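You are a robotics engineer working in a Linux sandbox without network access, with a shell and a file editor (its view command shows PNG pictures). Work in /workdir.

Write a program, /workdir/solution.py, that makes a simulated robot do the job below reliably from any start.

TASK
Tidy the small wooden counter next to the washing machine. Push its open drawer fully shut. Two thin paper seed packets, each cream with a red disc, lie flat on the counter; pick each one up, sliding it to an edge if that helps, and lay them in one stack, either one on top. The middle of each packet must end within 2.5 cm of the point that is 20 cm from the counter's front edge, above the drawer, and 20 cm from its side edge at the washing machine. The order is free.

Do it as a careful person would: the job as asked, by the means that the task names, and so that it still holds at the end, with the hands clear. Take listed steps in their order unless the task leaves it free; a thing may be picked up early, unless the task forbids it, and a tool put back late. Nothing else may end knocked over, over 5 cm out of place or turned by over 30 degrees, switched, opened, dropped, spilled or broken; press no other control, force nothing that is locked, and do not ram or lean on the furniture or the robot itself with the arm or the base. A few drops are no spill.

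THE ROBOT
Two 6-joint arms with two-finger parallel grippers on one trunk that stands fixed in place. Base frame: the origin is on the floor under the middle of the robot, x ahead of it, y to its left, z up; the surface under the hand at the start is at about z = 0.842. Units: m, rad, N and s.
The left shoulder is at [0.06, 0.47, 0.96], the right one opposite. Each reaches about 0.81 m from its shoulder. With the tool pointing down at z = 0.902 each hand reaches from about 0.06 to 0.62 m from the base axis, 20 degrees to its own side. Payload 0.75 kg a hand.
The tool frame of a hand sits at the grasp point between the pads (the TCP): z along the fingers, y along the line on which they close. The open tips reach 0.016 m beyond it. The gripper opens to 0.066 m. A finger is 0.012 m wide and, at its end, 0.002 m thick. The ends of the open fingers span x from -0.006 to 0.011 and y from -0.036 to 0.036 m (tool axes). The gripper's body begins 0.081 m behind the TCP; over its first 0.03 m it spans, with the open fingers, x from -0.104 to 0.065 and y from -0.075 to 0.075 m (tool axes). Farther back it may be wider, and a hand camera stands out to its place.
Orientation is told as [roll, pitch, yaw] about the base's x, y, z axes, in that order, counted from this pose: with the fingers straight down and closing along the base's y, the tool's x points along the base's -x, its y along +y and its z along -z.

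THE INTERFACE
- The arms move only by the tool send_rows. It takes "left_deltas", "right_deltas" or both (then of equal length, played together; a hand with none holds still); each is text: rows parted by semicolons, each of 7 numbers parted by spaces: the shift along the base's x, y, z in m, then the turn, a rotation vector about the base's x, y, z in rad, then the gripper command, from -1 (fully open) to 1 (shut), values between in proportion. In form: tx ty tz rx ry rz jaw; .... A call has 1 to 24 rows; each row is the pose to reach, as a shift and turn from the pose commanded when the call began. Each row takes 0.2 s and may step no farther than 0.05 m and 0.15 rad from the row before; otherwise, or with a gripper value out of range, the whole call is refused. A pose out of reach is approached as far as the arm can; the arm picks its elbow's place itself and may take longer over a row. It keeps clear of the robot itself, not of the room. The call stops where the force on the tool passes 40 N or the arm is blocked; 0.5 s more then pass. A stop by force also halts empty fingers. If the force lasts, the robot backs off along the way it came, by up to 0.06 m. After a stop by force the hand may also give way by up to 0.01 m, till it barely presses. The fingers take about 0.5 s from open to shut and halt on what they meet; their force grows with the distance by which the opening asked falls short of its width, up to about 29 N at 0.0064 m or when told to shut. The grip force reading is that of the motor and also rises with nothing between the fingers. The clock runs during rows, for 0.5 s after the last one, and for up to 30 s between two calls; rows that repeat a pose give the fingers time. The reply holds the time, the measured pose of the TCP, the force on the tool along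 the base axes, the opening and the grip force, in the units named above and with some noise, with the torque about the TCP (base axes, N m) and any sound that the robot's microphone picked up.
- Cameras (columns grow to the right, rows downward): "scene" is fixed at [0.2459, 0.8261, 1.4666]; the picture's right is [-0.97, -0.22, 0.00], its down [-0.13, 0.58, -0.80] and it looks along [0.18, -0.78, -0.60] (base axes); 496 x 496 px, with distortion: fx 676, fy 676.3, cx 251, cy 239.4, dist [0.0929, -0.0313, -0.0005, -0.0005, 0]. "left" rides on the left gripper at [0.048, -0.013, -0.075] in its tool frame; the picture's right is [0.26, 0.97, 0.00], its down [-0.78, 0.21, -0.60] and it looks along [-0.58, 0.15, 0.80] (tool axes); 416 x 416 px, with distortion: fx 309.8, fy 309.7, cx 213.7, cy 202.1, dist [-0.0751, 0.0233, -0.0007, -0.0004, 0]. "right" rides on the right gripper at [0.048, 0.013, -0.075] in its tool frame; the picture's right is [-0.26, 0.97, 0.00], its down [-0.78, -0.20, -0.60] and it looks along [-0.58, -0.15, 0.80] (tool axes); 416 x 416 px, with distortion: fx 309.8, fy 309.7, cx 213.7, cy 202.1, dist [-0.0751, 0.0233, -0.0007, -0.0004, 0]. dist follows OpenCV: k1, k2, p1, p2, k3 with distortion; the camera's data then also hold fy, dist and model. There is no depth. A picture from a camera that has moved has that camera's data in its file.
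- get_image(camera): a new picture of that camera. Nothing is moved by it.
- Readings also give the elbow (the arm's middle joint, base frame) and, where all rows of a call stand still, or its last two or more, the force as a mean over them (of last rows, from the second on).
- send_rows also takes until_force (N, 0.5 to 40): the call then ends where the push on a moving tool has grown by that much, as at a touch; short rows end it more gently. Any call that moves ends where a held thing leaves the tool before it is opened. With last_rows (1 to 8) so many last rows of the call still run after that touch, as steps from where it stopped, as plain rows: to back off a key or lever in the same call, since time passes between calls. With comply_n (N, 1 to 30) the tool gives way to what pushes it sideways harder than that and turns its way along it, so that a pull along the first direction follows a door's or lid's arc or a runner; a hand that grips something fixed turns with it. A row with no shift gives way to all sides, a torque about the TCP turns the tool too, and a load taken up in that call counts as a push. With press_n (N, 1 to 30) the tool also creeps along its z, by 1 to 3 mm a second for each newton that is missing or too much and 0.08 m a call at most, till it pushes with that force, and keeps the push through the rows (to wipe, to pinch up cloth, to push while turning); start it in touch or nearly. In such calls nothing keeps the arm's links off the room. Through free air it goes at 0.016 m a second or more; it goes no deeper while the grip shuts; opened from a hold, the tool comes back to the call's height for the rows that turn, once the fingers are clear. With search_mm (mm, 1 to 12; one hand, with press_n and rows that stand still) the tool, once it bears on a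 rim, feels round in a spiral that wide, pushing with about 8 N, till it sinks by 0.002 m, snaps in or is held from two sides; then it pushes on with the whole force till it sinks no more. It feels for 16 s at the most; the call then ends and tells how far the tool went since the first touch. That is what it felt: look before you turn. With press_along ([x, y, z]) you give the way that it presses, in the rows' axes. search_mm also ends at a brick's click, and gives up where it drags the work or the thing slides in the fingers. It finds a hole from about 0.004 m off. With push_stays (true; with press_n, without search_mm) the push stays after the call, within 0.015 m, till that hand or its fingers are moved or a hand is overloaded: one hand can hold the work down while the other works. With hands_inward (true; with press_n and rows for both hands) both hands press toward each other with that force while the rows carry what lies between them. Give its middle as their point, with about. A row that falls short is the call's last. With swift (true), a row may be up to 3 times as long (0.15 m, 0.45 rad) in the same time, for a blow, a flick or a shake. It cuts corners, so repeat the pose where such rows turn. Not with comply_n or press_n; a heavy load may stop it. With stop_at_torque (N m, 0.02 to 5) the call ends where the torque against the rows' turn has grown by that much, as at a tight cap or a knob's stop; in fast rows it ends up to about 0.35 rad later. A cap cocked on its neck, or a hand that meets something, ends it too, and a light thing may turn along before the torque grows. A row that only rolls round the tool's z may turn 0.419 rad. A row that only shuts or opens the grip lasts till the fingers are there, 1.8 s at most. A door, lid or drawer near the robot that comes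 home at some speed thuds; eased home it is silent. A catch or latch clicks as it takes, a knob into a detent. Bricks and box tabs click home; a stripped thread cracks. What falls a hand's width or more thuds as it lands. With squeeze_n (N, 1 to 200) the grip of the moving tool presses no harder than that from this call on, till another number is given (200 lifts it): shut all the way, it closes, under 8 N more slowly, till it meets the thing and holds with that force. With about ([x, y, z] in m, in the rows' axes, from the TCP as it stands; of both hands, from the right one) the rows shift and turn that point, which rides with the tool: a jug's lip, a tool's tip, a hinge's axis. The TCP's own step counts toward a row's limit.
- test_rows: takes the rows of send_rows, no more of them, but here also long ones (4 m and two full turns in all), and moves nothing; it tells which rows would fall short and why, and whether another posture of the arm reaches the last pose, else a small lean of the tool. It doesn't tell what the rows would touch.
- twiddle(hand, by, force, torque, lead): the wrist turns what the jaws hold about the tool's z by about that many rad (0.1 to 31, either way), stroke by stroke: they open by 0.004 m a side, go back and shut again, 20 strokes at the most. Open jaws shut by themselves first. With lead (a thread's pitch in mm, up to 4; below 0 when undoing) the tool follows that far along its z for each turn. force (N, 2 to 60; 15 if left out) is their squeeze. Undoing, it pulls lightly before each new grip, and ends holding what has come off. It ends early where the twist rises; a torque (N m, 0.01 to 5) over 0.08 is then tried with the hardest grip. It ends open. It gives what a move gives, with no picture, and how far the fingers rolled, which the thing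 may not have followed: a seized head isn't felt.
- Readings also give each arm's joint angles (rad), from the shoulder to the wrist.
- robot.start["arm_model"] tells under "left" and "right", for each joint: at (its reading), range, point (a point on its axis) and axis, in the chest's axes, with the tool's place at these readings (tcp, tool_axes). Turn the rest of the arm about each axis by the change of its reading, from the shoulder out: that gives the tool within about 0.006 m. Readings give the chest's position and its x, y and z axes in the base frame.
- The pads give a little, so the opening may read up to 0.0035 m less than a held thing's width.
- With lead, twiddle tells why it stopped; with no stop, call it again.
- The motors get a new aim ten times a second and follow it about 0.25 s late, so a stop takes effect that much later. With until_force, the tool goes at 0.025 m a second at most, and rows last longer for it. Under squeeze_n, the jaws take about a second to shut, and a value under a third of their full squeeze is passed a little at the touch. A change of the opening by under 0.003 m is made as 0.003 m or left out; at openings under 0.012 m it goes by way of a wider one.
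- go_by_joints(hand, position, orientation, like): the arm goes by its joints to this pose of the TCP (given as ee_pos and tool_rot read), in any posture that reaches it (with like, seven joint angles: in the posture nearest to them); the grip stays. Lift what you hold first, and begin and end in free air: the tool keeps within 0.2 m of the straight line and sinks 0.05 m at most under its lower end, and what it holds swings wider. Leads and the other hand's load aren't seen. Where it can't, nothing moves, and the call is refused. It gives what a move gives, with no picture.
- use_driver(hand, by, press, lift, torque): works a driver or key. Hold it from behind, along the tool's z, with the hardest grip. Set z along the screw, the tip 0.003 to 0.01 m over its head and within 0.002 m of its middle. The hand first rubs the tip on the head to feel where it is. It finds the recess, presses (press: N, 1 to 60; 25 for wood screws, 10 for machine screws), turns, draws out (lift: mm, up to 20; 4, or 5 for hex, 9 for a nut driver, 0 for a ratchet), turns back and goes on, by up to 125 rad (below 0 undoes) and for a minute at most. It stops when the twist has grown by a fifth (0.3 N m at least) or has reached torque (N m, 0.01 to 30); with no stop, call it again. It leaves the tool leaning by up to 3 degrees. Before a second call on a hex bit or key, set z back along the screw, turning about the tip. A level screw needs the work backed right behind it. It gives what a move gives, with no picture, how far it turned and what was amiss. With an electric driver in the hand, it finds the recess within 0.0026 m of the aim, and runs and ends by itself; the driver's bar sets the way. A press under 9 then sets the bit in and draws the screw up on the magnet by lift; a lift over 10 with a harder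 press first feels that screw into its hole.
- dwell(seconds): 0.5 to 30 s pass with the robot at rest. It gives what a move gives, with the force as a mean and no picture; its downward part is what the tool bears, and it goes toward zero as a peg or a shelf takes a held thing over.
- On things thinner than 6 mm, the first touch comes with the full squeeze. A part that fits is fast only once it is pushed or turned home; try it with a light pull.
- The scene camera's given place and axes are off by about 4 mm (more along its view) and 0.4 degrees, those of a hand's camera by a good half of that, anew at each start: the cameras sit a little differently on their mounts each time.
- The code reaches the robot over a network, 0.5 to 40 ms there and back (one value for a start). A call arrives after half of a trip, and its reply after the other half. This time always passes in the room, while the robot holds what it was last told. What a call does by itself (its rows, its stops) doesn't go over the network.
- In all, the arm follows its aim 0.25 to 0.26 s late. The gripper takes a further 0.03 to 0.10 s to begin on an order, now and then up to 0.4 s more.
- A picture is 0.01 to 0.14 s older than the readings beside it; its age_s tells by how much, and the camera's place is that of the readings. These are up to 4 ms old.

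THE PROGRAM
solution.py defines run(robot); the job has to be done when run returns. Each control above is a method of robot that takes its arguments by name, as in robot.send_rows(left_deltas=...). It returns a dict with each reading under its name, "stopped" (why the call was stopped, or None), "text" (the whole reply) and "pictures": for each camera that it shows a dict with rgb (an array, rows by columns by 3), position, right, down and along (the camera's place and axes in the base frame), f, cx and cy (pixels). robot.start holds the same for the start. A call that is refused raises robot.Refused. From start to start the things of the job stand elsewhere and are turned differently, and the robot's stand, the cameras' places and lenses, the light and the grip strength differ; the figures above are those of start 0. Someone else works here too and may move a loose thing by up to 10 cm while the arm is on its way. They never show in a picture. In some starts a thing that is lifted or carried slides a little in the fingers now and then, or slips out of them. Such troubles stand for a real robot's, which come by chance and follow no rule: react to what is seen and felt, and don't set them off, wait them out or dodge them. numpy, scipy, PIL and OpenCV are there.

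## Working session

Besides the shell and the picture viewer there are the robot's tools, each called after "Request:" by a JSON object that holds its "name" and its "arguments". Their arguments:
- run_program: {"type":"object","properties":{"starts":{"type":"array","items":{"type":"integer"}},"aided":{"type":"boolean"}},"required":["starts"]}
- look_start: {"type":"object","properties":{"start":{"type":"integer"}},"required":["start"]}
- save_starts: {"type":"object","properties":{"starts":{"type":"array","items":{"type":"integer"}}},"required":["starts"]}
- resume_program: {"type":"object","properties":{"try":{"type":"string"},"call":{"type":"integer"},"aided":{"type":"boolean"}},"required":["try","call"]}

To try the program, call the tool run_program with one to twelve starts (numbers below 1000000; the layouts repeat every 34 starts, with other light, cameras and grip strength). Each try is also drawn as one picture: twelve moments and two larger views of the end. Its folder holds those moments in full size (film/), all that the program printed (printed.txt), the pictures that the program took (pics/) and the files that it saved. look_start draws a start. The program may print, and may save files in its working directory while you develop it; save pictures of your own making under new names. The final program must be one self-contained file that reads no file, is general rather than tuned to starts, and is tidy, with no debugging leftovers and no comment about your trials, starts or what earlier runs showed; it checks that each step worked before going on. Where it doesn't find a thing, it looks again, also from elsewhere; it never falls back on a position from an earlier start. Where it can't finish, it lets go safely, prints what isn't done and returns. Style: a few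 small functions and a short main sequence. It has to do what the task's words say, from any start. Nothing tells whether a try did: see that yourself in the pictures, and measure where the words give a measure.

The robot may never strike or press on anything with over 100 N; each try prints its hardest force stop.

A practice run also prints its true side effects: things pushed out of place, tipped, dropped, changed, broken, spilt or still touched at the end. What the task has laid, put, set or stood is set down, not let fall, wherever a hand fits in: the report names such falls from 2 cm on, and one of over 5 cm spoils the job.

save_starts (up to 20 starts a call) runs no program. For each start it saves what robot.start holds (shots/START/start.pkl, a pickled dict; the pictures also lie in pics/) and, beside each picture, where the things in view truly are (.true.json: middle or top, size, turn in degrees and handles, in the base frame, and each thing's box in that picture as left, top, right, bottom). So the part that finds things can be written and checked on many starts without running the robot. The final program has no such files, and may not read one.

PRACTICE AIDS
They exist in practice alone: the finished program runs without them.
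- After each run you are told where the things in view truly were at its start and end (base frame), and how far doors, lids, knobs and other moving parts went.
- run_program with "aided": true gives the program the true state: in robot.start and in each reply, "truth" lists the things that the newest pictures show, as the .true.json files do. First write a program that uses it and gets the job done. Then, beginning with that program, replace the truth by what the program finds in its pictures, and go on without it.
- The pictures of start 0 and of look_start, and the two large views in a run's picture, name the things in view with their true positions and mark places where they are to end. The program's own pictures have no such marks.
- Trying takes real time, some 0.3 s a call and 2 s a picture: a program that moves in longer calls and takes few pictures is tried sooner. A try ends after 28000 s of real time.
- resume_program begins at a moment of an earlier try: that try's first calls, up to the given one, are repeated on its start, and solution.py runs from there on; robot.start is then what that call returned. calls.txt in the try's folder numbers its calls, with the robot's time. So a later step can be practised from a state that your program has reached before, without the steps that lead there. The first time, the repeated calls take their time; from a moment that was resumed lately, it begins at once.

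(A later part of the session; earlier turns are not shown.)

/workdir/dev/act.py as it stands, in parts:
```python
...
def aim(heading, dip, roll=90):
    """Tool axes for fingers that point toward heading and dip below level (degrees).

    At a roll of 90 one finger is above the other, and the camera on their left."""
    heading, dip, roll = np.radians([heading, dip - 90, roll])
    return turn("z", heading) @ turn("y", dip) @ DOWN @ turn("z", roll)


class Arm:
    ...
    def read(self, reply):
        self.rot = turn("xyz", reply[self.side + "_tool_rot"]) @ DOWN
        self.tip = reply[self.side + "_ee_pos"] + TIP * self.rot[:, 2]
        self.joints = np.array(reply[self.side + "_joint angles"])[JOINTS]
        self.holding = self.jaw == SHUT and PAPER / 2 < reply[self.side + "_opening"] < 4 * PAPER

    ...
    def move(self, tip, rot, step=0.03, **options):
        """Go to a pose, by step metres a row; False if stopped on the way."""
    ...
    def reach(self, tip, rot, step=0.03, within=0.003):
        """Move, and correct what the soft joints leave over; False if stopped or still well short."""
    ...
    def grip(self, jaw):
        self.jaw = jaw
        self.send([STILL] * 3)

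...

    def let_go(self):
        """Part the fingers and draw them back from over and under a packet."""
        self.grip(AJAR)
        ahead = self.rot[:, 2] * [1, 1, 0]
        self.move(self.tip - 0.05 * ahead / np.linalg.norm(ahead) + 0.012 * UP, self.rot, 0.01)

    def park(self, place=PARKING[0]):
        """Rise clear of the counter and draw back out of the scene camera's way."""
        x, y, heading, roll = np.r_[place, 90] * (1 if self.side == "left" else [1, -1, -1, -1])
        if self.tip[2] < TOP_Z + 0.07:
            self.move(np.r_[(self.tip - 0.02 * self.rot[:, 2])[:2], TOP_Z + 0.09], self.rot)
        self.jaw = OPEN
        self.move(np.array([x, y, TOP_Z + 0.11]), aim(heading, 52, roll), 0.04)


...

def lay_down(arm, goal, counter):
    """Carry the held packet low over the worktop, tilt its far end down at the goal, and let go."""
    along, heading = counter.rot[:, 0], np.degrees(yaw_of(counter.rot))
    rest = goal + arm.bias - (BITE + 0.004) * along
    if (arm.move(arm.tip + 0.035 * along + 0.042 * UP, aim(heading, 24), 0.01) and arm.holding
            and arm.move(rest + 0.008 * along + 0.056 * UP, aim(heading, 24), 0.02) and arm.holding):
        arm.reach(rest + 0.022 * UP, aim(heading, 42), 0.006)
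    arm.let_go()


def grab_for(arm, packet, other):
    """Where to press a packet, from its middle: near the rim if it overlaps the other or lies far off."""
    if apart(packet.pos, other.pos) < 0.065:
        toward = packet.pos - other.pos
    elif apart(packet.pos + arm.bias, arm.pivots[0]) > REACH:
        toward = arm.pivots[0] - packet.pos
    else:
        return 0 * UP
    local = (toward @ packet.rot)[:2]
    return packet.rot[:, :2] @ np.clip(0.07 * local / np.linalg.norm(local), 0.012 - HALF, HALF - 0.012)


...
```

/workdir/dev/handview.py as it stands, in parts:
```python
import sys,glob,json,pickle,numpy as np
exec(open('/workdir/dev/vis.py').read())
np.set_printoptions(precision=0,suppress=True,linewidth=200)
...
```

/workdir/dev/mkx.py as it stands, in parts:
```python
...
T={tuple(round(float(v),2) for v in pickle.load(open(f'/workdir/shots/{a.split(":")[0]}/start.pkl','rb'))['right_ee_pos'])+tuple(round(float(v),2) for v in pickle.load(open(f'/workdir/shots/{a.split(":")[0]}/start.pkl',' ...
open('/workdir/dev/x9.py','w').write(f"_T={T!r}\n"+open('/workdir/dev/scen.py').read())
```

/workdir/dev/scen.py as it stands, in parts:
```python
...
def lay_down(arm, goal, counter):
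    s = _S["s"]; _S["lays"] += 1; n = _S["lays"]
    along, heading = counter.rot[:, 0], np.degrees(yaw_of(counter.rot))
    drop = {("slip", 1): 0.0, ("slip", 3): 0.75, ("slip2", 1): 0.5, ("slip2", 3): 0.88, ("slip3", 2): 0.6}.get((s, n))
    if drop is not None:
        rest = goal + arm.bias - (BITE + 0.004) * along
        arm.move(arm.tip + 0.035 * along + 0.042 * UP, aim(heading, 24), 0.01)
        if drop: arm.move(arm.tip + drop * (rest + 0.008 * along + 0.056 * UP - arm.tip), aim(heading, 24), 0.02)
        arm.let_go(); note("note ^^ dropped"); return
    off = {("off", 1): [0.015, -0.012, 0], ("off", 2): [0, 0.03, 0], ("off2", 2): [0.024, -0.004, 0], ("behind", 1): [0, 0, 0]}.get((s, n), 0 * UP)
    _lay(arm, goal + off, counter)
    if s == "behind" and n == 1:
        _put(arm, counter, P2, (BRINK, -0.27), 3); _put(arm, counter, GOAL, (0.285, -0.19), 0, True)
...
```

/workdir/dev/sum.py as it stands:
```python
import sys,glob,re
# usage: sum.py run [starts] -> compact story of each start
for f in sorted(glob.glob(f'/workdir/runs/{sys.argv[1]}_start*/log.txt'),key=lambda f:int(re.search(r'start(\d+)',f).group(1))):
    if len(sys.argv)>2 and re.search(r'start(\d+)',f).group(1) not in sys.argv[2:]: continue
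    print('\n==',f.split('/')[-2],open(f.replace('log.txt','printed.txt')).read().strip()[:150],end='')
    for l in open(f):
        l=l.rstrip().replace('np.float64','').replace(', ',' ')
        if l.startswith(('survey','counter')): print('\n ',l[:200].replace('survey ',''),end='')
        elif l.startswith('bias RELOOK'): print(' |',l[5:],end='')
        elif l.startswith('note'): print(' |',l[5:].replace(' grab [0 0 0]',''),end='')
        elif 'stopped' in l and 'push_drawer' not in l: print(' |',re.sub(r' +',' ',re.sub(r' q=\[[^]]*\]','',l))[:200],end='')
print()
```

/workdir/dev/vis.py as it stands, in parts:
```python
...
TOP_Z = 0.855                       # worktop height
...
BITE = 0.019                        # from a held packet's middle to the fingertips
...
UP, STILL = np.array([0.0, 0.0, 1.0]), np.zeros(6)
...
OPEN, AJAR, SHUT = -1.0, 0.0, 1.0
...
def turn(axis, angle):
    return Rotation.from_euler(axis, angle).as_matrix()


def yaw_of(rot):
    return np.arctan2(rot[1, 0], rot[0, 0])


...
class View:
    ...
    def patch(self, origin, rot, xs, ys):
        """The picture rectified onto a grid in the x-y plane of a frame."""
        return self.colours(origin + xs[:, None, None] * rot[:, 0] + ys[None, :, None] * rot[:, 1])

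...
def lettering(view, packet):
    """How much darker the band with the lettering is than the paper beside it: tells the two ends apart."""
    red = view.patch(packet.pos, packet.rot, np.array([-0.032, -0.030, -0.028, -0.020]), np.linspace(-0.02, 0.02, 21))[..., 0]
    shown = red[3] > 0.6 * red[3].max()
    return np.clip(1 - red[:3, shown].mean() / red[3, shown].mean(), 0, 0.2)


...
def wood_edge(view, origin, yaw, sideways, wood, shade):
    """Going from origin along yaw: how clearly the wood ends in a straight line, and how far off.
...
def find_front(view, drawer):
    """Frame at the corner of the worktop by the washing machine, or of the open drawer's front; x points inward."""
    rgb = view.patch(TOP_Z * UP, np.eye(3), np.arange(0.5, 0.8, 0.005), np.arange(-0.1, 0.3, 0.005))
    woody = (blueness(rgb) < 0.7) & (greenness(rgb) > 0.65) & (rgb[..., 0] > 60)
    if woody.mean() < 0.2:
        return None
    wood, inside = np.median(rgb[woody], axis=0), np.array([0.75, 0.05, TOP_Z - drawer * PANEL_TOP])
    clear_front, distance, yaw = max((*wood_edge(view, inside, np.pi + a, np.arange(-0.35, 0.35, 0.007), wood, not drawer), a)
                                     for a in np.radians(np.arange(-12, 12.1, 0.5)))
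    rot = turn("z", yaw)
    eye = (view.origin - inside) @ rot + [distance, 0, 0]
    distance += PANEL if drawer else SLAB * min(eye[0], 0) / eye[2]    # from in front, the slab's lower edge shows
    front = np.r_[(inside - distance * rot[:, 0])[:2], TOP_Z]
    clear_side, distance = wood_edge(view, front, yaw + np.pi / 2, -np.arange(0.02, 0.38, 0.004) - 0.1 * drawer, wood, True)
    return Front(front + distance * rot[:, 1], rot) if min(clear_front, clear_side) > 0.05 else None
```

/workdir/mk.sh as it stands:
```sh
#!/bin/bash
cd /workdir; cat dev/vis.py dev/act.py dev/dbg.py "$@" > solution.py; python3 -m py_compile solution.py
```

Request:
{"name": "run_program", "arguments": {"starts": [30,4,13,17,21,27], "aided": true}}

```text
start 30: the program ran to its end; ended at 221 s after 116 calls; force stops 1, the hardest at 40 N; side effects: none; picture: runs/022_start30/film.png
truly, at the start (base frame, m): soap cupboard drawer middle [0.52, -0.02, 0.735], slid to 0.12 (shut 0.0, open 0.336); seed packet middle [0.58, 0.23, 0.856], its own corners [[0.625, 0.199, 0.855], [0.625, 0.259, 0.855], [0.536, 0.261, 0.855], [0.535, 0.201, 0.855]], 100% lying open; folding top top [0.7, -0.02, 0.855], turned -90.0 degrees; seed packet middle [0.57, -0.01, 0.856], its own corners [[0.613, -0.042, 0.855], [0.617, 0.017, 0.855], [0.527, 0.023, 0.855], [0.523, -0.037, 0.855]], 100% lying open; second peg jaw middle [0.537, -0.218, 0.869], turned to -0.0 degrees (shut 0.0, open 9.0); third peg jaw middle [0.569, -0.197, 0.869], turned to -0.0 degrees (shut 0.0, open 9.0); blue clothes peg middle [0.569, -0.199, 0.862], turned 79.0 degrees; laundry soap bar middle [0.42, -0.155, 0.724], turned -86.0 degrees; laundry soap bar middle [0.421, -0.059, 0.724], turned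 -94.0 degrees; seventh peg jaw middle [0.576, -0.25, 0.869], turned to -0.0 degrees (shut 0.0, open 9.0); wooden clothes peg middle [0.575, -0.252, 0.862], turned 57.0 degrees; sixth peg jaw middle [0.611, -0.21, 0.869], turned to -0.0 degrees (shut 0.0, open 9.0); red clothes peg middle [0.611, -0.212, 0.862], turned 104.0 degrees; laundry soap bar middle [0.421, 0.133, 0.724], turned -87.0 degrees; peg basket middle [0.616, -0.23, 0.88], turned -87.0 degrees; ninth peg jaw middle [0.628, -0.207, 0.869], turned to -0.0 degrees (shut 0.0, open 9.0)
truly, at the end (base frame, m): soap cupboard drawer middle [0.64, -0.02, 0.735], slid to -0.0 (shut 0.0, open 0.336); seed packet middle [0.67, 0.121, 0.856], its own corners [[0.718, 0.095, 0.855], [0.713, 0.154, 0.855], [0.623, 0.147, 0.855], [0.628, 0.088, 0.855]], 100% lying open; folding top top [0.7, -0.02, 0.855], turned -90.0 degrees; seed packet middle [0.666, 0.12, 0.856], its own corners [[0.712, 0.092, 0.855], [0.71, 0.152, 0.856], [0.62, 0.148, 0.855], [0.622, 0.088, 0.855]], 100% lying open; second peg jaw middle [0.537, -0.218, 0.869], turned to -0.0 degrees (shut 0.0, open 9.0); third peg jaw middle [0.569, -0.197, 0.869], turned to -0.0 degrees (shut 0.0, open 9.0); seventh peg jaw middle [0.576, -0.25, 0.869], turned to -0.0 degrees (shut 0.0, open 9.0); wooden clothes peg middle [0.575, -0.252, 0.862], turned 57.0 degrees; sixth peg jaw middle [0.611, -0.21, 0.869], turned to -0.0 degrees (shut 0.0, open 9.0); peg basket middle [0.616, -0.23, 0.88], turned -87.0 degrees; fifth peg jaw middle [0.616, -0.271, 0.869], turned to -0.0 degrees (shut 0.0, open 9.0); yellow clothes peg middle [0.618, -0.272, 0.862], turned 164.0 degrees; ninth peg jaw middle [0.628, -0.207, 0.869], turned to -0.0 degrees (shut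 0.0, open 9.0); first peg jaw middle [0.661, -0.247, 0.869], turned to -0.0 degrees (shut 0.0, open 9.0); red clothes peg middle [0.662, -0.249, 0.862], turned 109.0 degrees
truly, parts that move: soap cupboard drawer slides from 0 (shut) to 336 (open) mm: 120 at the start, -0 to 120 on the way, -0 at the end; second peg jaw turns from 0 (shut) to 9 (open) degrees: -0 at the start, -0 to -0 on the way, -0 at the end; third peg jaw turns from 0 (shut) to 9 (open) degrees: -0 at the start, -0 to -0 on the way, -0 at the end; seventh peg jaw turns from 0 (shut) to 9 (open) degrees: -0 at the start, -0 to -0 on the way, -0 at the end; sixth peg jaw turns from 0 (shut) to 9 (open) degrees: -0 at the start, -0 to -0 on the way, -0 at the end; ninth peg jaw turns from 0 (shut) to 9 (open) degrees: -0 at the start, -0 to -0 on the way, -0 at the end; washing machine start button slides from 0 (shut) to 2 (open) mm: -0 at the start, -0 to -0 on the way, -0 at the end; fifth peg jaw turns from 0 (shut) to 9 (open) degrees: -0 at the start, -0 to -0 on the way, -0 at the end
Done: the drawer is shut and the seed packets lie stacked at the goal.

start 4: the program ran to its end; ended at 201 s after 109 calls; force stops 1, the hardest at 48 N; side effects: none; picture: runs/022_start4/film.png
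truly, at the start (base frame, m): soap cupboard drawer middle [0.47, 0.03, 0.735], slid to 0.12 (shut 0.0, open 0.336); seed packet middle [0.53, 0.28, 0.856], its own corners [[0.575, 0.249, 0.855], [0.576, 0.309, 0.855], [0.486, 0.311, 0.855], [0.485, 0.251, 0.855]], 100% lying open; folding top top [0.65, 0.03, 0.855], turned -90.0 degrees; seed packet middle [0.52, 0.04, 0.856], its own corners [[0.563, 0.008, 0.855], [0.567, 0.067, 0.855], [0.477, 0.072, 0.855], [0.473, 0.013, 0.855]], 100% lying open; second peg jaw middle [0.466, -0.168, 0.869], turned to -0.0 degrees (shut 0.0, open 9.0); wooden clothes peg middle [0.466, -0.166, 0.862], turned -110.0 degrees; third peg jaw middle [0.498, -0.147, 0.869], turned to -0.0 degrees (shut 0.0, open 9.0); blue clothes peg middle [0.498, -0.149, 0.862], turned 79.0 degrees; seventh peg jaw middle [0.505, -0.2, 0.869], turned to -0.0 degrees (shut 0.0, open 9.0); wooden clothes peg middle [0.504, -0.202, 0.862], turned 57.0 degrees; sixth peg jaw middle [0.54, -0.16, 0.869], turned to -0.0 degrees (shut 0.0, open 9.0); red clothes peg middle [0.54, -0.163, 0.862], turned 104.0 degrees; peg basket middle [0.545, -0.18, 0.88], turned -87.0 degrees; ninth peg jaw middle [0.557, -0.157, 0.869], turned to -0.0 degrees (shut 0.0, open 9.0); laundry soap bar middle [0.37, -0.105, 0.724], turned -86.0 degrees; wooden clothes peg middle [0.557, -0.155, 0.862], turned -77.0 degrees
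truly, at the end (base frame, m): soap cupboard drawer middle [0.59, 0.03, 0.735], slid to -0.0 (shut 0.0, open 0.336); seed packet middle [0.627, 0.173, 0.856], its own corners [[0.671, 0.141, 0.855], [0.674, 0.201, 0.855], [0.584, 0.205, 0.855], [0.581, 0.145, 0.855]], 100% lying open; folding top top [0.65, 0.03, 0.855], turned -90.0 degrees; seed packet middle [0.61, 0.164, 0.856], its own corners [[0.657, 0.137, 0.855], [0.654, 0.196, 0.856], [0.564, 0.191, 0.855], [0.567, 0.132, 0.855]], 100% lying open; second peg jaw middle [0.466, -0.168, 0.869], turned to -0.0 degrees (shut 0.0, open 9.0); third peg jaw middle [0.498, -0.147, 0.869], turned to -0.0 degrees (shut 0.0, open 9.0); seventh peg jaw middle [0.505, -0.2, 0.869], turned to -0.0 degrees (shut 0.0, open 9.0); wooden clothes peg middle [0.504, -0.202, 0.862], turned 57.0 degrees; sixth peg jaw middle [0.54, -0.16, 0.869], turned to -0.0 degrees (shut 0.0, open 9.0); fifth peg jaw middle [0.545, -0.221, 0.869], turned to -0.0 degrees (shut 0.0, open 9.0); peg basket middle [0.545, -0.18, 0.88], turned -87.0 degrees; yellow clothes peg middle [0.547, -0.222, 0.862], turned 164.0 degrees; ninth peg jaw middle [0.557, -0.157, 0.869], turned to -0.0 degrees (shut 0.0, open 9.0); first peg jaw middle [0.59, -0.197, 0.869], turned to -0.0 degrees (shut 0.0, open 9.0); red clothes peg middle [0.591, -0.199, 0.862], turned 109.0 degrees; fourth peg jaw middle [0.6, -0.151, 0.869], turned to -0.0 degrees (shut 0.0, open 9.0)
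truly, parts that move: soap cupboard drawer slides from 0 (shut) to 336 (open) mm: 120 at the start, -0 to 120 on the way, -0 at the end; second peg jaw turns from 0 (shut) to 9 (open) degrees: -0 at the start, -0 to -0 on the way, -0 at the end; third peg jaw turns from 0 (shut) to 9 (open) degrees: -0 at the start, -0 to -0 on the way, -0 at the end; seventh peg jaw turns from 0 (shut) to 9 (open) degrees: -0 at the start, -0 to -0 on the way, -0 at the end; sixth peg jaw turns from 0 (shut) to 9 (open) degrees: -0 at the start, -0 to -0 on the way, -0 at the end; ninth peg jaw turns from 0 (shut) to 9 (open) degrees: -0 at the start, -0 to -0 on the way, -0 at the end; fifth peg jaw turns from 0 (shut) to 9 (open) degrees: -0 at the start, -0 to -0 on the way, -0 at the end; washing machine start button slides from 0 (shut) to 2 (open) mm: -0 at the start, -0 to -0 on the way, -0 at the end
Done: the drawer is shut and the seed packets lie stacked at the goal.

start 13: the program ran to its end; ended at 213 s after 117 calls; force stops 1, the hardest at 40 N; side effects: none; picture: runs/022_start13/film.png
truly, at the start (base frame, m): soap cupboard drawer middle [0.47, -0.02, 0.735], slid to 0.12 (shut 0.0, open 0.336); seed packet middle [0.53, 0.23, 0.856], its own corners [[0.575, 0.199, 0.855], [0.575, 0.259, 0.855], [0.486, 0.261, 0.855], [0.485, 0.201, 0.855]], 100% lying open; folding top top [0.65, -0.02, 0.855], turned -90.0 degrees; seed packet middle [0.52, -0.01, 0.856], its own corners [[0.563, -0.042, 0.855], [0.567, 0.017, 0.855], [0.477, 0.023, 0.855], [0.473, -0.037, 0.855]], 100% lying open; laundry soap bar middle [0.371, -0.059, 0.724], turned -94.0 degrees; laundry soap bar middle [0.37, -0.155, 0.724], turned -86.0 degrees;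 laundry soap bar middle [0.369, 0.037, 0.724], turned -86.0 degrees; laundry soap bar middle [0.371, 0.231, 0.724], turned -88.0 degrees; laundry soap bar middle [0.371, 0.133, 0.724], turned -87.0 degrees; washing machine start button middle [0.334, 0.395, 0.76], slid to -0.0 (shut 0.0, open 0.002)
truly, at the end (base frame, m): soap cupboard drawer middle [0.59, -0.02, 0.735], slid to -0.0 (shut 0.0, open 0.336); seed packet middle [0.616, 0.128, 0.856], its own corners [[0.663, 0.102, 0.855], [0.657, 0.162, 0.855], [0.568, 0.153, 0.855], [0.574, 0.093, 0.855]], 100% lying open; folding top top [0.65, -0.02, 0.855], turned -90.0 degrees; seed packet middle [0.612, 0.128, 0.856], its own corners [[0.659, 0.101, 0.855], [0.655, 0.161, 0.856], [0.565, 0.156, 0.855], [0.569, 0.096, 0.855]], 100% lying open; washing machine start button middle [0.334, 0.395, 0.76], slid to -0.0 (shut 0.0, open 0.002)
truly, parts that move: soap cupboard drawer slides from 0 (shut) to 336 (open) mm: 120 at the start, -0 to 120 on the way, -0 at the end; washing machine start button slides from 0 (shut) to 2 (open) mm: -0 at the start, -0 to -0 on the way, -0 at the end; washing machine power button slides from 0 (shut) to 2 (open) mm: -0 at the start, -0 to -0 on the way, -0 at the end; soap cupboard left door turns from 0 (shut) to 92 (open) degrees: 0 at the start, 0 to 0 on the way, 0 at the end; third peg jaw turns from 0 (shut) to 9 (open) degrees: -0 at the start, -0 to -0 on the way, -0 at the end; sixth peg jaw turns from 0 (shut) to 9 (open) degrees: -0 at the start, -0 to -0 on the way, -0 at the end; ninth peg jaw turns from 0 (shut) to 9 (open) degrees: -0 at the start, -0 to -0 on the way, -0 at the end; fourth peg jaw turns from 0 (shut) to 9 (open) degrees: -0 at the start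, -0 to -0 on the way, -0 at the end
Done: the drawer is shut and the seed packets lie stacked at the goal.

start 17: the program ran to its end; ended at 299 s after 164 calls; force stops 1, the hardest at 55 N; side effects: none; picture: runs/022_start17/film.png
truly, at the start (base frame, m): soap cupboard drawer middle [0.52, -0.02, 0.735], slid to 0.12 (shut 0.0, open 0.336); seed packet middle [0.58, 0.23, 0.856], its own corners [[0.625, 0.199, 0.855], [0.625, 0.259, 0.855], [0.536, 0.261, 0.855], [0.535, 0.201, 0.855]], 100% lying open; folding top top [0.7, -0.02, 0.855], turned -90.0 degrees; seed packet middle [0.57, -0.01, 0.856], its own corners [[0.613, -0.042, 0.855], [0.617, 0.017, 0.855], [0.527, 0.023, 0.855], [0.523, -0.037, 0.855]], 100% lying open; laundry soap bar middle [0.42, -0.155, 0.724], turned -86.0 degrees; laundry soap bar middle [0.421, -0.059, 0.724], turned -94.0 degrees; laundry soap bar middle [0.419, 0.037, 0.724], turned -86.0 degrees; second peg jaw middle [0.679, -0.218, 0.869], turned to -0.0 degrees (shut 0.0, open 9.0); laundry soap bar middle [0.421, 0.133, 0.724], turned -87.0 degrees; third peg jaw middle [0.711, -0.197, 0.869], turned to -0.0 degrees (shut 0.0, open 9.0); blue clothes peg middle [0.711, -0.199, 0.862], turned 79.0 degrees; laundry soap bar middle [0.421, 0.231, 0.724], turned -88.0 degrees; seventh peg jaw middle [0.718, -0.25, 0.869], turned to -0.0 degrees (shut 0.0, open 9.0); wooden clothes peg middle [0.717, -0.252, 0.862], turned 57.0 degrees; washing machine start button middle [0.384, 0.395, 0.76], slid to -0.0 (shut 0.0, open 0.002)
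truly, at the end (base frame, m): soap cupboard drawer middle [0.64, -0.02, 0.735], slid to -0.0 (shut 0.0, open 0.336); seed packet middle [0.67, 0.122, 0.856], its own corners [[0.715, 0.093, 0.855], [0.714, 0.153, 0.855], [0.624, 0.151, 0.855], [0.625, 0.091, 0.855]], 100% lying open; folding top top [0.7, -0.02, 0.855], turned -90.0 degrees; seed packet middle [0.664, 0.123, 0.856], its own corners [[0.708, 0.092, 0.855], [0.71, 0.152, 0.856], [0.62, 0.155, 0.855], [0.618, 0.095, 0.855]], 100% lying open
truly, parts that move: soap cupboard drawer slides from 0 (shut) to 336 (open) mm: 120 at the start, 0 to 120 on the way, -0 at the end; second peg jaw turns from 0 (shut) to 9 (open) degrees: -0 at the start, -0 to -0 on the way, -0 at the end; third peg jaw turns from 0 (shut) to 9 (open) degrees: -0 at the start, -0 to -0 on the way, -0 at the end; seventh peg jaw turns from 0 (shut) to 9 (open) degrees: -0 at the start, -0 to -0 on the way, -0 at the end; washing machine start button slides from 0 (shut) to 2 (open) mm: -0 at the start, -0 to -0 on the way, -0 at the end; washing machine power button slides from 0 (shut) to 2 (open) mm: -0 at the start, -0 to -0 on the way, -0 at the end; soap cupboard left door turns from 0 (shut) to 92 (open) degrees: 0 at the start, 0 to 0 on the way, 0 at the end; sixth peg jaw turns from 0 (shut) to 9 (open) degrees: -0 at the start, -0 to -0 on the way, -0 at the end
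Done: the drawer is shut and the seed packets lie stacked at the goal.

start 21: the program ran to its end; ended at 74 s after 32 calls; force stops 1, the hardest at 40 N; side effects: none; picture: runs/022_start21/film.png
truly, at the start (base frame, m): soap cupboard drawer middle [0.47, 0.03, 0.735], slid to 0.12 (shut 0.0, open 0.336); seed packet middle [0.53, 0.28, 0.856], its own corners [[0.575, 0.249, 0.855], [0.575, 0.309, 0.855], [0.486, 0.311, 0.855], [0.485, 0.251, 0.855]], 100% lying open; folding top top [0.65, 0.03, 0.855], turned -90.0 degrees; seed packet middle [0.52, 0.04, 0.856], its own corners [[0.563, 0.008, 0.855], [0.567, 0.067, 0.855], [0.477, 0.073, 0.855], [0.473, 0.013, 0.855]], 100% lying open; second peg jaw middle [0.551, -0.125, 0.869], turned to -0.0 degrees (shut 0.0, open 9.0); laundry soap bar middle [0.371, -0.009, 0.724], turned -94.0 degrees; laundry soap bar middle [0.37, -0.105, 0.724], turned -86.0 degrees; third peg jaw middle [0.583, -0.104, 0.869], turned to -0.0 degrees (shut 0.0, open 9.0); blue clothes peg middle [0.583, -0.106, 0.862], turned 79.0 degrees; laundry soap bar middle [0.371, 0.281, 0.724], turned -88.0 degrees; laundry soap bar middle [0.369, 0.087, 0.724], turned -86.0 degrees; seventh peg jaw middle [0.59, -0.157, 0.869], turned to -0.0 degrees (shut 0.0, open 9.0); laundry soap bar middle [0.371, 0.183, 0.724], turned -87.0 degrees; wooden clothes peg middle [0.589, -0.159, 0.862], turned 57.0 degrees; washing machine start button middle [0.334, 0.445, 0.76], slid to -0.0 (shut 0.0, open 0.002); sixth peg jaw middle [0.625, -0.117, 0.869], turned to -0.0 degrees (shut 0.0, open 9.0)
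truly, at the end (base frame, m): soap cupboard drawer middle [0.59, 0.03, 0.735], slid to -0.0 (shut 0.0, open 0.336); seed packet middle [0.53, 0.28, 0.856], its own corners [[0.575, 0.249, 0.855], [0.575, 0.309, 0.855], [0.486, 0.311, 0.855], [0.485, 0.251, 0.855]], 100% lying open; folding top top [0.65, 0.03, 0.855], turned -90.0 degrees; seed packet middle [0.52, 0.04, 0.856], its own corners [[0.563, 0.008, 0.855], [0.567, 0.067, 0.855], [0.477, 0.073, 0.855], [0.473, 0.013, 0.855]], 100% lying open; second peg jaw middle [0.551, -0.125, 0.869], turned to -0.0 degrees (shut 0.0, open 9.0); seventh peg jaw middle [0.59, -0.157, 0.869], turned to -0.0 degrees (shut 0.0, open 9.0); wooden clothes peg middle [0.589, -0.159, 0.862], turned 57.0 degrees; third peg jaw middle [0.583, -0.104, 0.869], turned to -0.0 degrees (shut 0.0, open 9.0); blue clothes peg middle [0.583, -0.106, 0.862], turned 79.0 degrees; fifth peg jaw middle [0.63, -0.178, 0.869], turned to -0.0 degrees (shut 0.0, open 9.0); yellow clothes peg middle [0.632, -0.179, 0.862], turned 164.0 degrees; sixth peg jaw middle [0.625, -0.117, 0.869], turned to -0.0 degrees (shut 0.0, open 9.0); peg basket middle [0.63, -0.137, 0.88], turned -87.0 degrees; red clothes peg middle [0.625, -0.119, 0.862], turned 104.0 degrees; ninth peg jaw middle [0.642, -0.114, 0.869], turned to -0.0 degrees (shut 0.0, open 9.0); wooden clothes peg middle [0.642, -0.112, 0.862], turned -77.0 degrees
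truly, parts that move: soap cupboard drawer slides from 0 (shut) to 336 (open) mm: 120 at the start, -0 to 120 on the way, -0 at the end; second peg jaw turns from 0 (shut) to 9 (open) degrees: -0 at the start, -0 to -0 on the way, -0 at the end; third peg jaw turns from 0 (shut) to 9 (open) degrees: -0 at the start, -0 to -0 on the way, -0 at the end; seventh peg jaw turns from 0 (shut) to 9 (open) degrees: -0 at the start, -0 to -0 on the way, -0 at the end; washing machine start button slides from 0 (shut) to 2 (open) mm: -0 at the start, -0 to -0 on the way, -0 at the end; sixth peg jaw turns from 0 (shut) to 9 (open) degrees: -0 at the start, -0 to -0 on the way, -0 at the end; fifth peg jaw turns from 0 (shut) to 9 (open) degrees: -0 at the start, -0 to -0 on the way, -0 at the end; washing machine power button slides from 0 (shut) to 2 (open) mm: -0 at the start, -0 to -0 on the way, -0 at the end
Not done: stacking the seed packets (a seed packet is nowhere to be seen).

start 27: the program ran to its end; ended at 267 s after 149 calls; force stops 1, the hardest at 40 N; side effects: none; picture: runs/022_start27/film.png
truly, at the start (base frame, m): soap cupboard drawer middle [0.47, 0.03, 0.735], slid to 0.12 (shut 0.0, open 0.336); seed packet middle [0.53, 0.28, 0.856], its own corners [[0.575, 0.249, 0.855], [0.575, 0.309, 0.855], [0.486, 0.311, 0.855], [0.485, 0.251, 0.855]], 100% lying open; folding top top [0.65, 0.03, 0.855], turned -90.0 degrees; seed packet middle [0.52, 0.04, 0.856], its own corners [[0.563, 0.008, 0.855], [0.567, 0.067, 0.855], [0.477, 0.073, 0.855], [0.473, 0.013, 0.855]], 100% lying open; laundry soap bar middle [0.37, -0.105, 0.724], turned -86.0 degrees; second peg jaw middle [0.588, -0.168, 0.869], turned to -0.0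 degrees (shut 0.0, open 9.0); laundry soap bar middle [0.371, -0.009, 0.724], turned -94.0 degrees; third peg jaw middle [0.62, -0.147, 0.869], turned to -0.0 degrees (shut 0.0, open 9.0); blue clothes peg middle [0.62, -0.149, 0.862], turned 79.0 degrees; seventh peg jaw middle [0.627, -0.2, 0.869], turned to -0.0 degrees (shut 0.0, open 9.0); wooden clothes peg middle [0.626, -0.202, 0.862], turned 57.0 degrees; laundry soap bar middle [0.369, 0.087, 0.724], turned -86.0 degrees; sixth peg jaw middle [0.662, -0.16, 0.869], turned to -0.0 degrees (shut 0.0, open 9.0); red clothes peg middle [0.662, -0.162, 0.862], turned 104.0 degrees; peg basket middle [0.667, -0.18, 0.88], turned -87.0 degrees; laundry soap bar middle [0.371, 0.281, 0.724], turned -88.0 degrees
truly, at the end (base frame, m): soap cupboard drawer middle [0.59, 0.03, 0.735], slid to 0.0 (shut 0.0, open 0.336); seed packet middle [0.62, 0.173, 0.856], its own corners [[0.664, 0.141, 0.855], [0.666, 0.201, 0.855], [0.576, 0.204, 0.855], [0.574, 0.144, 0.856]], 100% lying open; folding top top [0.65, 0.03, 0.855], turned -90.0 degrees; seed packet middle [0.618, 0.173, 0.856], its own corners [[0.663, 0.143, 0.855], [0.663, 0.203, 0.855], [0.573, 0.203, 0.855], [0.573, 0.143, 0.855]], 100% lying open; second peg jaw middle [0.588, -0.168, 0.869], turned to -0.0 degrees (shut 0.0, open 9.0); third peg jaw middle [0.62, -0.147, 0.869], turned to -0.0 degrees (shut 0.0, open 9.0); seventh peg jaw middle [0.627, -0.2, 0.869], turned to -0.0 degrees (shut 0.0, open 9.0); wooden clothes peg middle [0.626, -0.202, 0.862], turned 57.0 degrees; sixth peg jaw middle [0.662, -0.16, 0.869], turned to -0.0 degrees (shut 0.0, open 9.0); peg basket middle [0.667, -0.18, 0.88], turned -87.0 degrees; fifth peg jaw middle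 [0.667, -0.221, 0.869], turned to -0.0 degrees (shut 0.0, open 9.0); yellow clothes peg middle [0.669, -0.222, 0.862], turned 164.0 degrees
truly, parts that move: soap cupboard drawer slides from 0 (shut) to 336 (open) mm: 120 at the start, -0 to 120 on the way, 0 at the end; second peg jaw turns from 0 (shut) to 9 (open) degrees: -0 at the start, -0 to -0 on the way, -0 at the end; third peg jaw turns from 0 (shut) to 9 (open) degrees: -0 at the start, -0 to -0 on the way, -0 at the end; seventh peg jaw turns from 0 (shut) to 9 (open) degrees: -0 at the start, -0 to -0 on the way, -0 at the end; sixth peg jaw turns from 0 (shut) to 9 (open) degrees: -0 at the start, -0 to -0 on the way, -0 at the end; washing machine start button slides from 0 (shut) to 2 (open) mm: -0 at the start, -0 to -0 on the way, -0 at the end; fifth peg jaw turns from 0 (shut) to 9 (open) degrees: -0 at the start, -0 to -0 on the way, -0 at the end; ninth peg jaw turns from 0 (shut) to 9 (open) degrees: -0 at the start, -0 to -0 on the way, -0 at the end
Done: the drawer is shut and the seed packets lie stacked at the goal.
```

```bash
cd /workdir && python3 dev/sum.py 022 | cut -c1-260; cat > dev/lift.py <<'E'
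import re,glob,sys,numpy as np
for f in sorted(glob.glob(f'runs/{sys.argv[1]}_*/log.txt')):
    prev=None;r=[];q5=9
    for l in open(f):
        m=re.match(r'\s*(\d+)\s+([\d.]+) l (\S*)\s+n=\s*(\d+) tip=\[([^]]*)\].*q=\[([^]]*)\]',l)
        if m:
            t=np.array(list(map(float,m.group(5).split()))); q5=min(q5,abs(float(m.group(6).split()[2])))
            if 'lift_off' in m.group(3): r.append(str(np.round((t-prev)*1000).astype(int).tolist()).replace(', ',' '))
            prev=t
    print(f.split('/')[1],q5,*r)
E
python3 dev/lift.py 022
```

```text
== 022_start4 Done: the drawer is shut and the seed packets lie stacked at the goal.
  counter scenario slip2
  counter [0.4136 0.378  0.855 ] 0.0 bias [10 0 0]
  @22 [110 -89 -1 1.0] [99 -327 -3 0.99] | RELOOK now [14 -18 0] | slide to [13 -140] spin 1 bias [14 -18 0] sight 3
  @28 [109 -89 -1 1.0] [99 -327 -3 0.99] | slide to [13 -140] spin 1 bias [14 -17 3] sight 2
  @40 [99 -327 -3 0.99] [13 -140 0 0.78] | pick True | ^^ dropped
  @54 [99 -327 -3 1.0] [105 -167 -6 0.99] | slide to [13 -167] spin 6 bias [14 -18 3] sight 2
  @66 [99 -327 -3 1.0] [13 -170 1 0.77] | pick True
  @82 [99 -327 -3 1.0] [206 -195 -2 0.99] | slide to [13 -270] spin 3 bias [11 -20 3] sight 3
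  @94 [206 -195 -2 0.99] [14 -274 0 0.79] | pick True | ^^ dropped
  @109 [189 -204 4 0.7] [204 -194 4 0.0]
== 022_start13 Done: the drawer is shut and the seed packets lie stacked at the goal.
  counter scenario slip3
  counter [0.4173 0.3102 0.855 ] 1.0 bias [-11 0 0]
  @20 [111 -91 -1 1.0] [100 -333 -3 1.0] | slide to [13 -140] spin 1 bias [-9 -2 -2] sight 8
  @32 [100 -333 -4 1.0] [12 -141 0 0.79] | pick True
  @47 [199 -195 6 1.0] [100 -333 -3 1.0] | slide to [13 -270] spin 3 bias [-10 1 0] sight 6
  @60 [199 -195 6 1.0] [13 -271 -2 0.79] | pick True | ^^ dropped
  @74 [141 -228 3 0.87] [199 -195 6 0.86] | slide to [80 -228] spin -3 bias [-9 0 1] sight 7
  @86 [199 -195 6 1.0] [81 -232 -7 0.99] | slide to [13 -232] spin 7 bias [-10 0 -4] sight 7
  @98 [199 -195 6 1.0] [12 -234 -2 0.79] | pick True
  @117 [193 -195 4 0.86] [193 -194 4 0.0]
== 022_start17 Done: the drawer is shut and the seed packets lie stacked at the goal.
  counter scenario off2
  counter [0.468 0.328 0.855] 0.0 bias [-3 0 0]
  @22 [100 -334 -4 0.98] [111 -89 -2 0.98] | RELOOK now [-2 -15 0] | slide to [13 -140] spin 2 bias [-2 -15 0] sight 3
  @28 [100 -334 -4 0.99] [111 -89 -2 0.97] | slide to [13 -140] spin 2 bias [-3 -15 0] sight 3
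  @40 [100 -334 -4 0.98] [11 -142 1 0.73] | pick True
  @57 [100 -334 -3 0.99] [198 -202 -1 0.99] | slide to [13 -270] spin 3 bias [-1 -9 1] sight 2
  @69 [198 -202 -1 0.98] [15 -269 1 0.75] | pick True
  @84 [222 -197 0 0.74] [187 -203 0 0.0] | slide to [202 -98] spin 0 grab [33 12 0] bias [-1 -8 4] sight 1
  @98 [184 -198 0 0.99] [203 -94 1 0.97] | slide to [80 -140] spin -1 bias [0 -11 2] sight 2
  @110 [184 -198 0 1.0] [79 -141 0 0.93] | slide to [200 -200] spin 0 bias [-1 -9 4] sight 3
  @124 [199 -198 0 1.0] [79 -141 -1 0.95] | slide to [13 -141] spin 1 bias [-2 -14 0] sight 4
  @136 [199 -198 0 1.0] [14 -143 1 0.74] | pick True
  @151 [187 -198 -2 0.77] [193 -200 -2 0.0] | slide to [197 -199] spin 0 bias [-2 -6 4] sight -1
  @164 [195 -199 -2 0.78] [201 -201 -2 0.0]
== 022_start21 Not done: stacking the seed packets (a seed packet is nowhere to be seen).
  counter scenario gone
  counter [0.419 0.384 0.855] 0.0 bias [8 0 0]
== 022_start27 Done: the drawer is shut and the seed packets lie stacked at the goal.
  counter scenario rot2
  counter [0.426 0.369 0.855] 0.0 bias [-3 0 0]
  @21 [108 -91 -1 1.0] [100 -331 -3 1.0] | slide to [60 -110] spin -40 bias [-6 1 -1] sight 3 | ^^ staged
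  @33 [60 -107 -41 1.0] [100 -331 -3 1.0] | slide to [70 -250] spin -30 bias [-8 2 0] sight 2 | ^^ staged
  @45 [60 -107 -41 1.0] [72 -251 -32 1.0] | slide to [80 -260] spin -35 bias [-8 1 0] sight 1 | ^^ staged
  @58 [60 -107 -41 1.0] [77 -258 -67 1.0] | slide to [80 -258] spin 34 bias [-9 2 3] sight 3
  @71 [60 -107 -41 1.0] [78 -254 -33 1.0] | slide to [80 -254] spin 33 bias [-8 2 3] sight 3
  @83 [60 -107 -41 1.0] [78 -253 -1 1.0] | slide to [13 -253] spin 1 bias [-7 2 2] sight 4
  @95 [60 -107 -41 1.0] [13 -253 -1 0.73] | pick True
  @110 [60 -107 -41 1.0] [196 -198 1 1.0] | slide to [80 -140] spin 34 bias [-8 2 2] sight 4
  @122 [76 -138 -6 1.0] [196 -198 1 1.0] | slide to [13 -140] spin 6 bias [-7 1 1] sight 4
  @134 [196 -198 1 1.0] [13 -141 0 0.73] | pick True
  @149 [198 -198 -1 1.0] [197 -197 -1 0.0]
== 022_start30 Done: the drawer is shut and the seed packets lie stacked at the goal.
  counter scenario far
  counter [0.4643 0.319  0.855 ] 0.0 bias [12 0 0]
  @22 [109 -90 -1 0.99] [100 -330 -3 0.99] | slide to [150 -360] spin 0 bias [8 4 0] sight 5 | ^^ staged
  @35 [109 -90 -1 0.99] [143 -359 -4 0.99] | slide to [180 -385] spin 0 grab [-32 20 0] bias [8 4 1] sight 7 | ^^ staged
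  @48 [170 -383 -4 1.0] [109 -90 -1 0.98] | slide to [13 -140] spin 1 bias [10 7 -2] sight 5
  @60 [170 -383 -4 1.0] [13 -141 -1 0.8] | pick True
  @76 [170 -383 -4 1.0] [199 -199 3 0.97] | slide to [80 -270] spin 4 grab [-32 20 0] bias [7 3 0] sight 4
  @89 [82 -271 -3 1.0] [199 -199 3 0.98] | slide to [13 -270] spin 3 bias [9 6 -1] sight 5
  @101 [199 -199 3 0.97] [12 -272 -1 0.79] | pick True
  @116 [195 -200 3 0.86] [197 -198 3 0.0]
022_start13 0.51 [-9 -3 22] [-9 1 15] [-9 -3 16] [-9 -3 18]
022_start17 0.34 [-7 -3 18] [-6 1 13] [-1 10 6] [0 -11 23] [-6 -3 17] [-1 5 5] [0 -6 24] [-7 -1 19] [-2 3 4] [0 -4 26]
022_start21 0.46
022_start27 0.31 [-7 1 19] [-3 7 17] [-4 3 21] [-5 2 9] [7 -3 29] [-5 2 9] [5 -2 26] [-9 -2 20] [-5 -4 15] [-7 0 21]
022_start30 0.37 [4 5 14] [6 5 20] [-7 -3 20] [-1 6 16] [-8 -1 13]
022_start4 0.45 [-5 -2 22] [-6 -1 21] [-5 -1 22]
```

```bash
cd /workdir && python3 - <<'E'
s=open('dev/act.py').read()
old=s[s.index('    def let_go(self):'):s.index('    def park(self')]
new='''    def set_down(self, spot):
        """Lower a held packet at a spot, far end first; part the fingers and draw them back from over and under it."""
        heading = np.arctan2(self.rot[1, 2], self.rot[0, 2])
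        if self.holding:
            self.reach(np.r_[spot[:2], TOP_Z + self.bias[2] + 0.023], aim(np.degrees(heading), 42), 0.006)
        self.grip(AJAR)
        self.move(self.tip - 0.05 * turn("z", heading)[:, 0] + 0.012 * UP, self.rot, 0.01)

'''
s=s.replace(old,new)
old=s[s.index('def lay_down(arm'):s.index('\n\ndef grab_for')]
new='''def lay_down(arm, goal, counter):
    """Carry the held packet low over the worktop and set it down at the goal, or where the hand is stopped."""
    along, rot = counter.rot[:, 0], aim(np.degrees(yaw_of(counter.rot)), 24)
    rest = goal + arm.bias - (BITE + 0.004) * along
    carried = (arm.move(arm.tip + 0.035 * along + 0.042 * UP, rot, 0.01) and arm.holding
               and arm.move(rest + 0.008 * along + 0.056 * UP, rot, 0.02))
    arm.set_down(rest if carried else arm.tip)
'''
s=s.replace(old,new)
s=s.replace('''            arm.let_go()
        arm.park()''','''            arm.set_down(arm.tip)
        arm.park()''')
open('dev/act.py','w').write(s)

v=open('dev/vis.py').read()
v=v.replace('''    red = view.patch(packet.pos, packet.rot, np.array([-0.032, -0.030, -0.028, -0.020]), np.linspace(-0.02, 0.02, 21))[..., 0]
''','''    lines = np.array([-0.032, -0.030, -0.028, -0.020])
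    red = view.patch(packet.pos, packet.rot, lines, np.linspace(-0.02, 0.02, 21))[..., 0]
''')
v=v.replace('''    clear_front, distance, yaw = max((*wood_edge(view, inside, np.pi + a, np.arange(-0.35, 0.35, 0.007), wood, not drawer), a)
''','''    across, back = np.arange(-0.35, 0.35, 0.007), np.arange(0.02, 0.38, 0.004) + 0.1 * drawer
    clear_front, distance, yaw = max((*wood_edge(view, inside, np.pi + a, across, wood, not drawer), a)
''')
v=v.replace('''wood_edge(view, front, yaw + np.pi / 2, -np.arange(0.02, 0.38, 0.004) - 0.1 * drawer, wood, True)''','''wood_edge(view, front, yaw + np.pi / 2, -back, wood, True)''')
open('dev/vis.py','w').write(v)

c=open('dev/scen.py').read()
c=c.replace('arm.let_go(); note','arm.holding = False; arm.set_down(arm.tip); note')
open('dev/scen.py','w').write(c)
E
cat dev/vis.py dev/act.py > solution.py; python3 -m py_compile solution.py; awk 'length>120{print FILENAME":"FNR": "length}' solution.py; wc -l solution.py; grep -n "let_go" solution.py; python3 -m pyflakes solution.py 2>&1 | head
```

```text
619 solution.py
python3.13: No module named pyflakes
```

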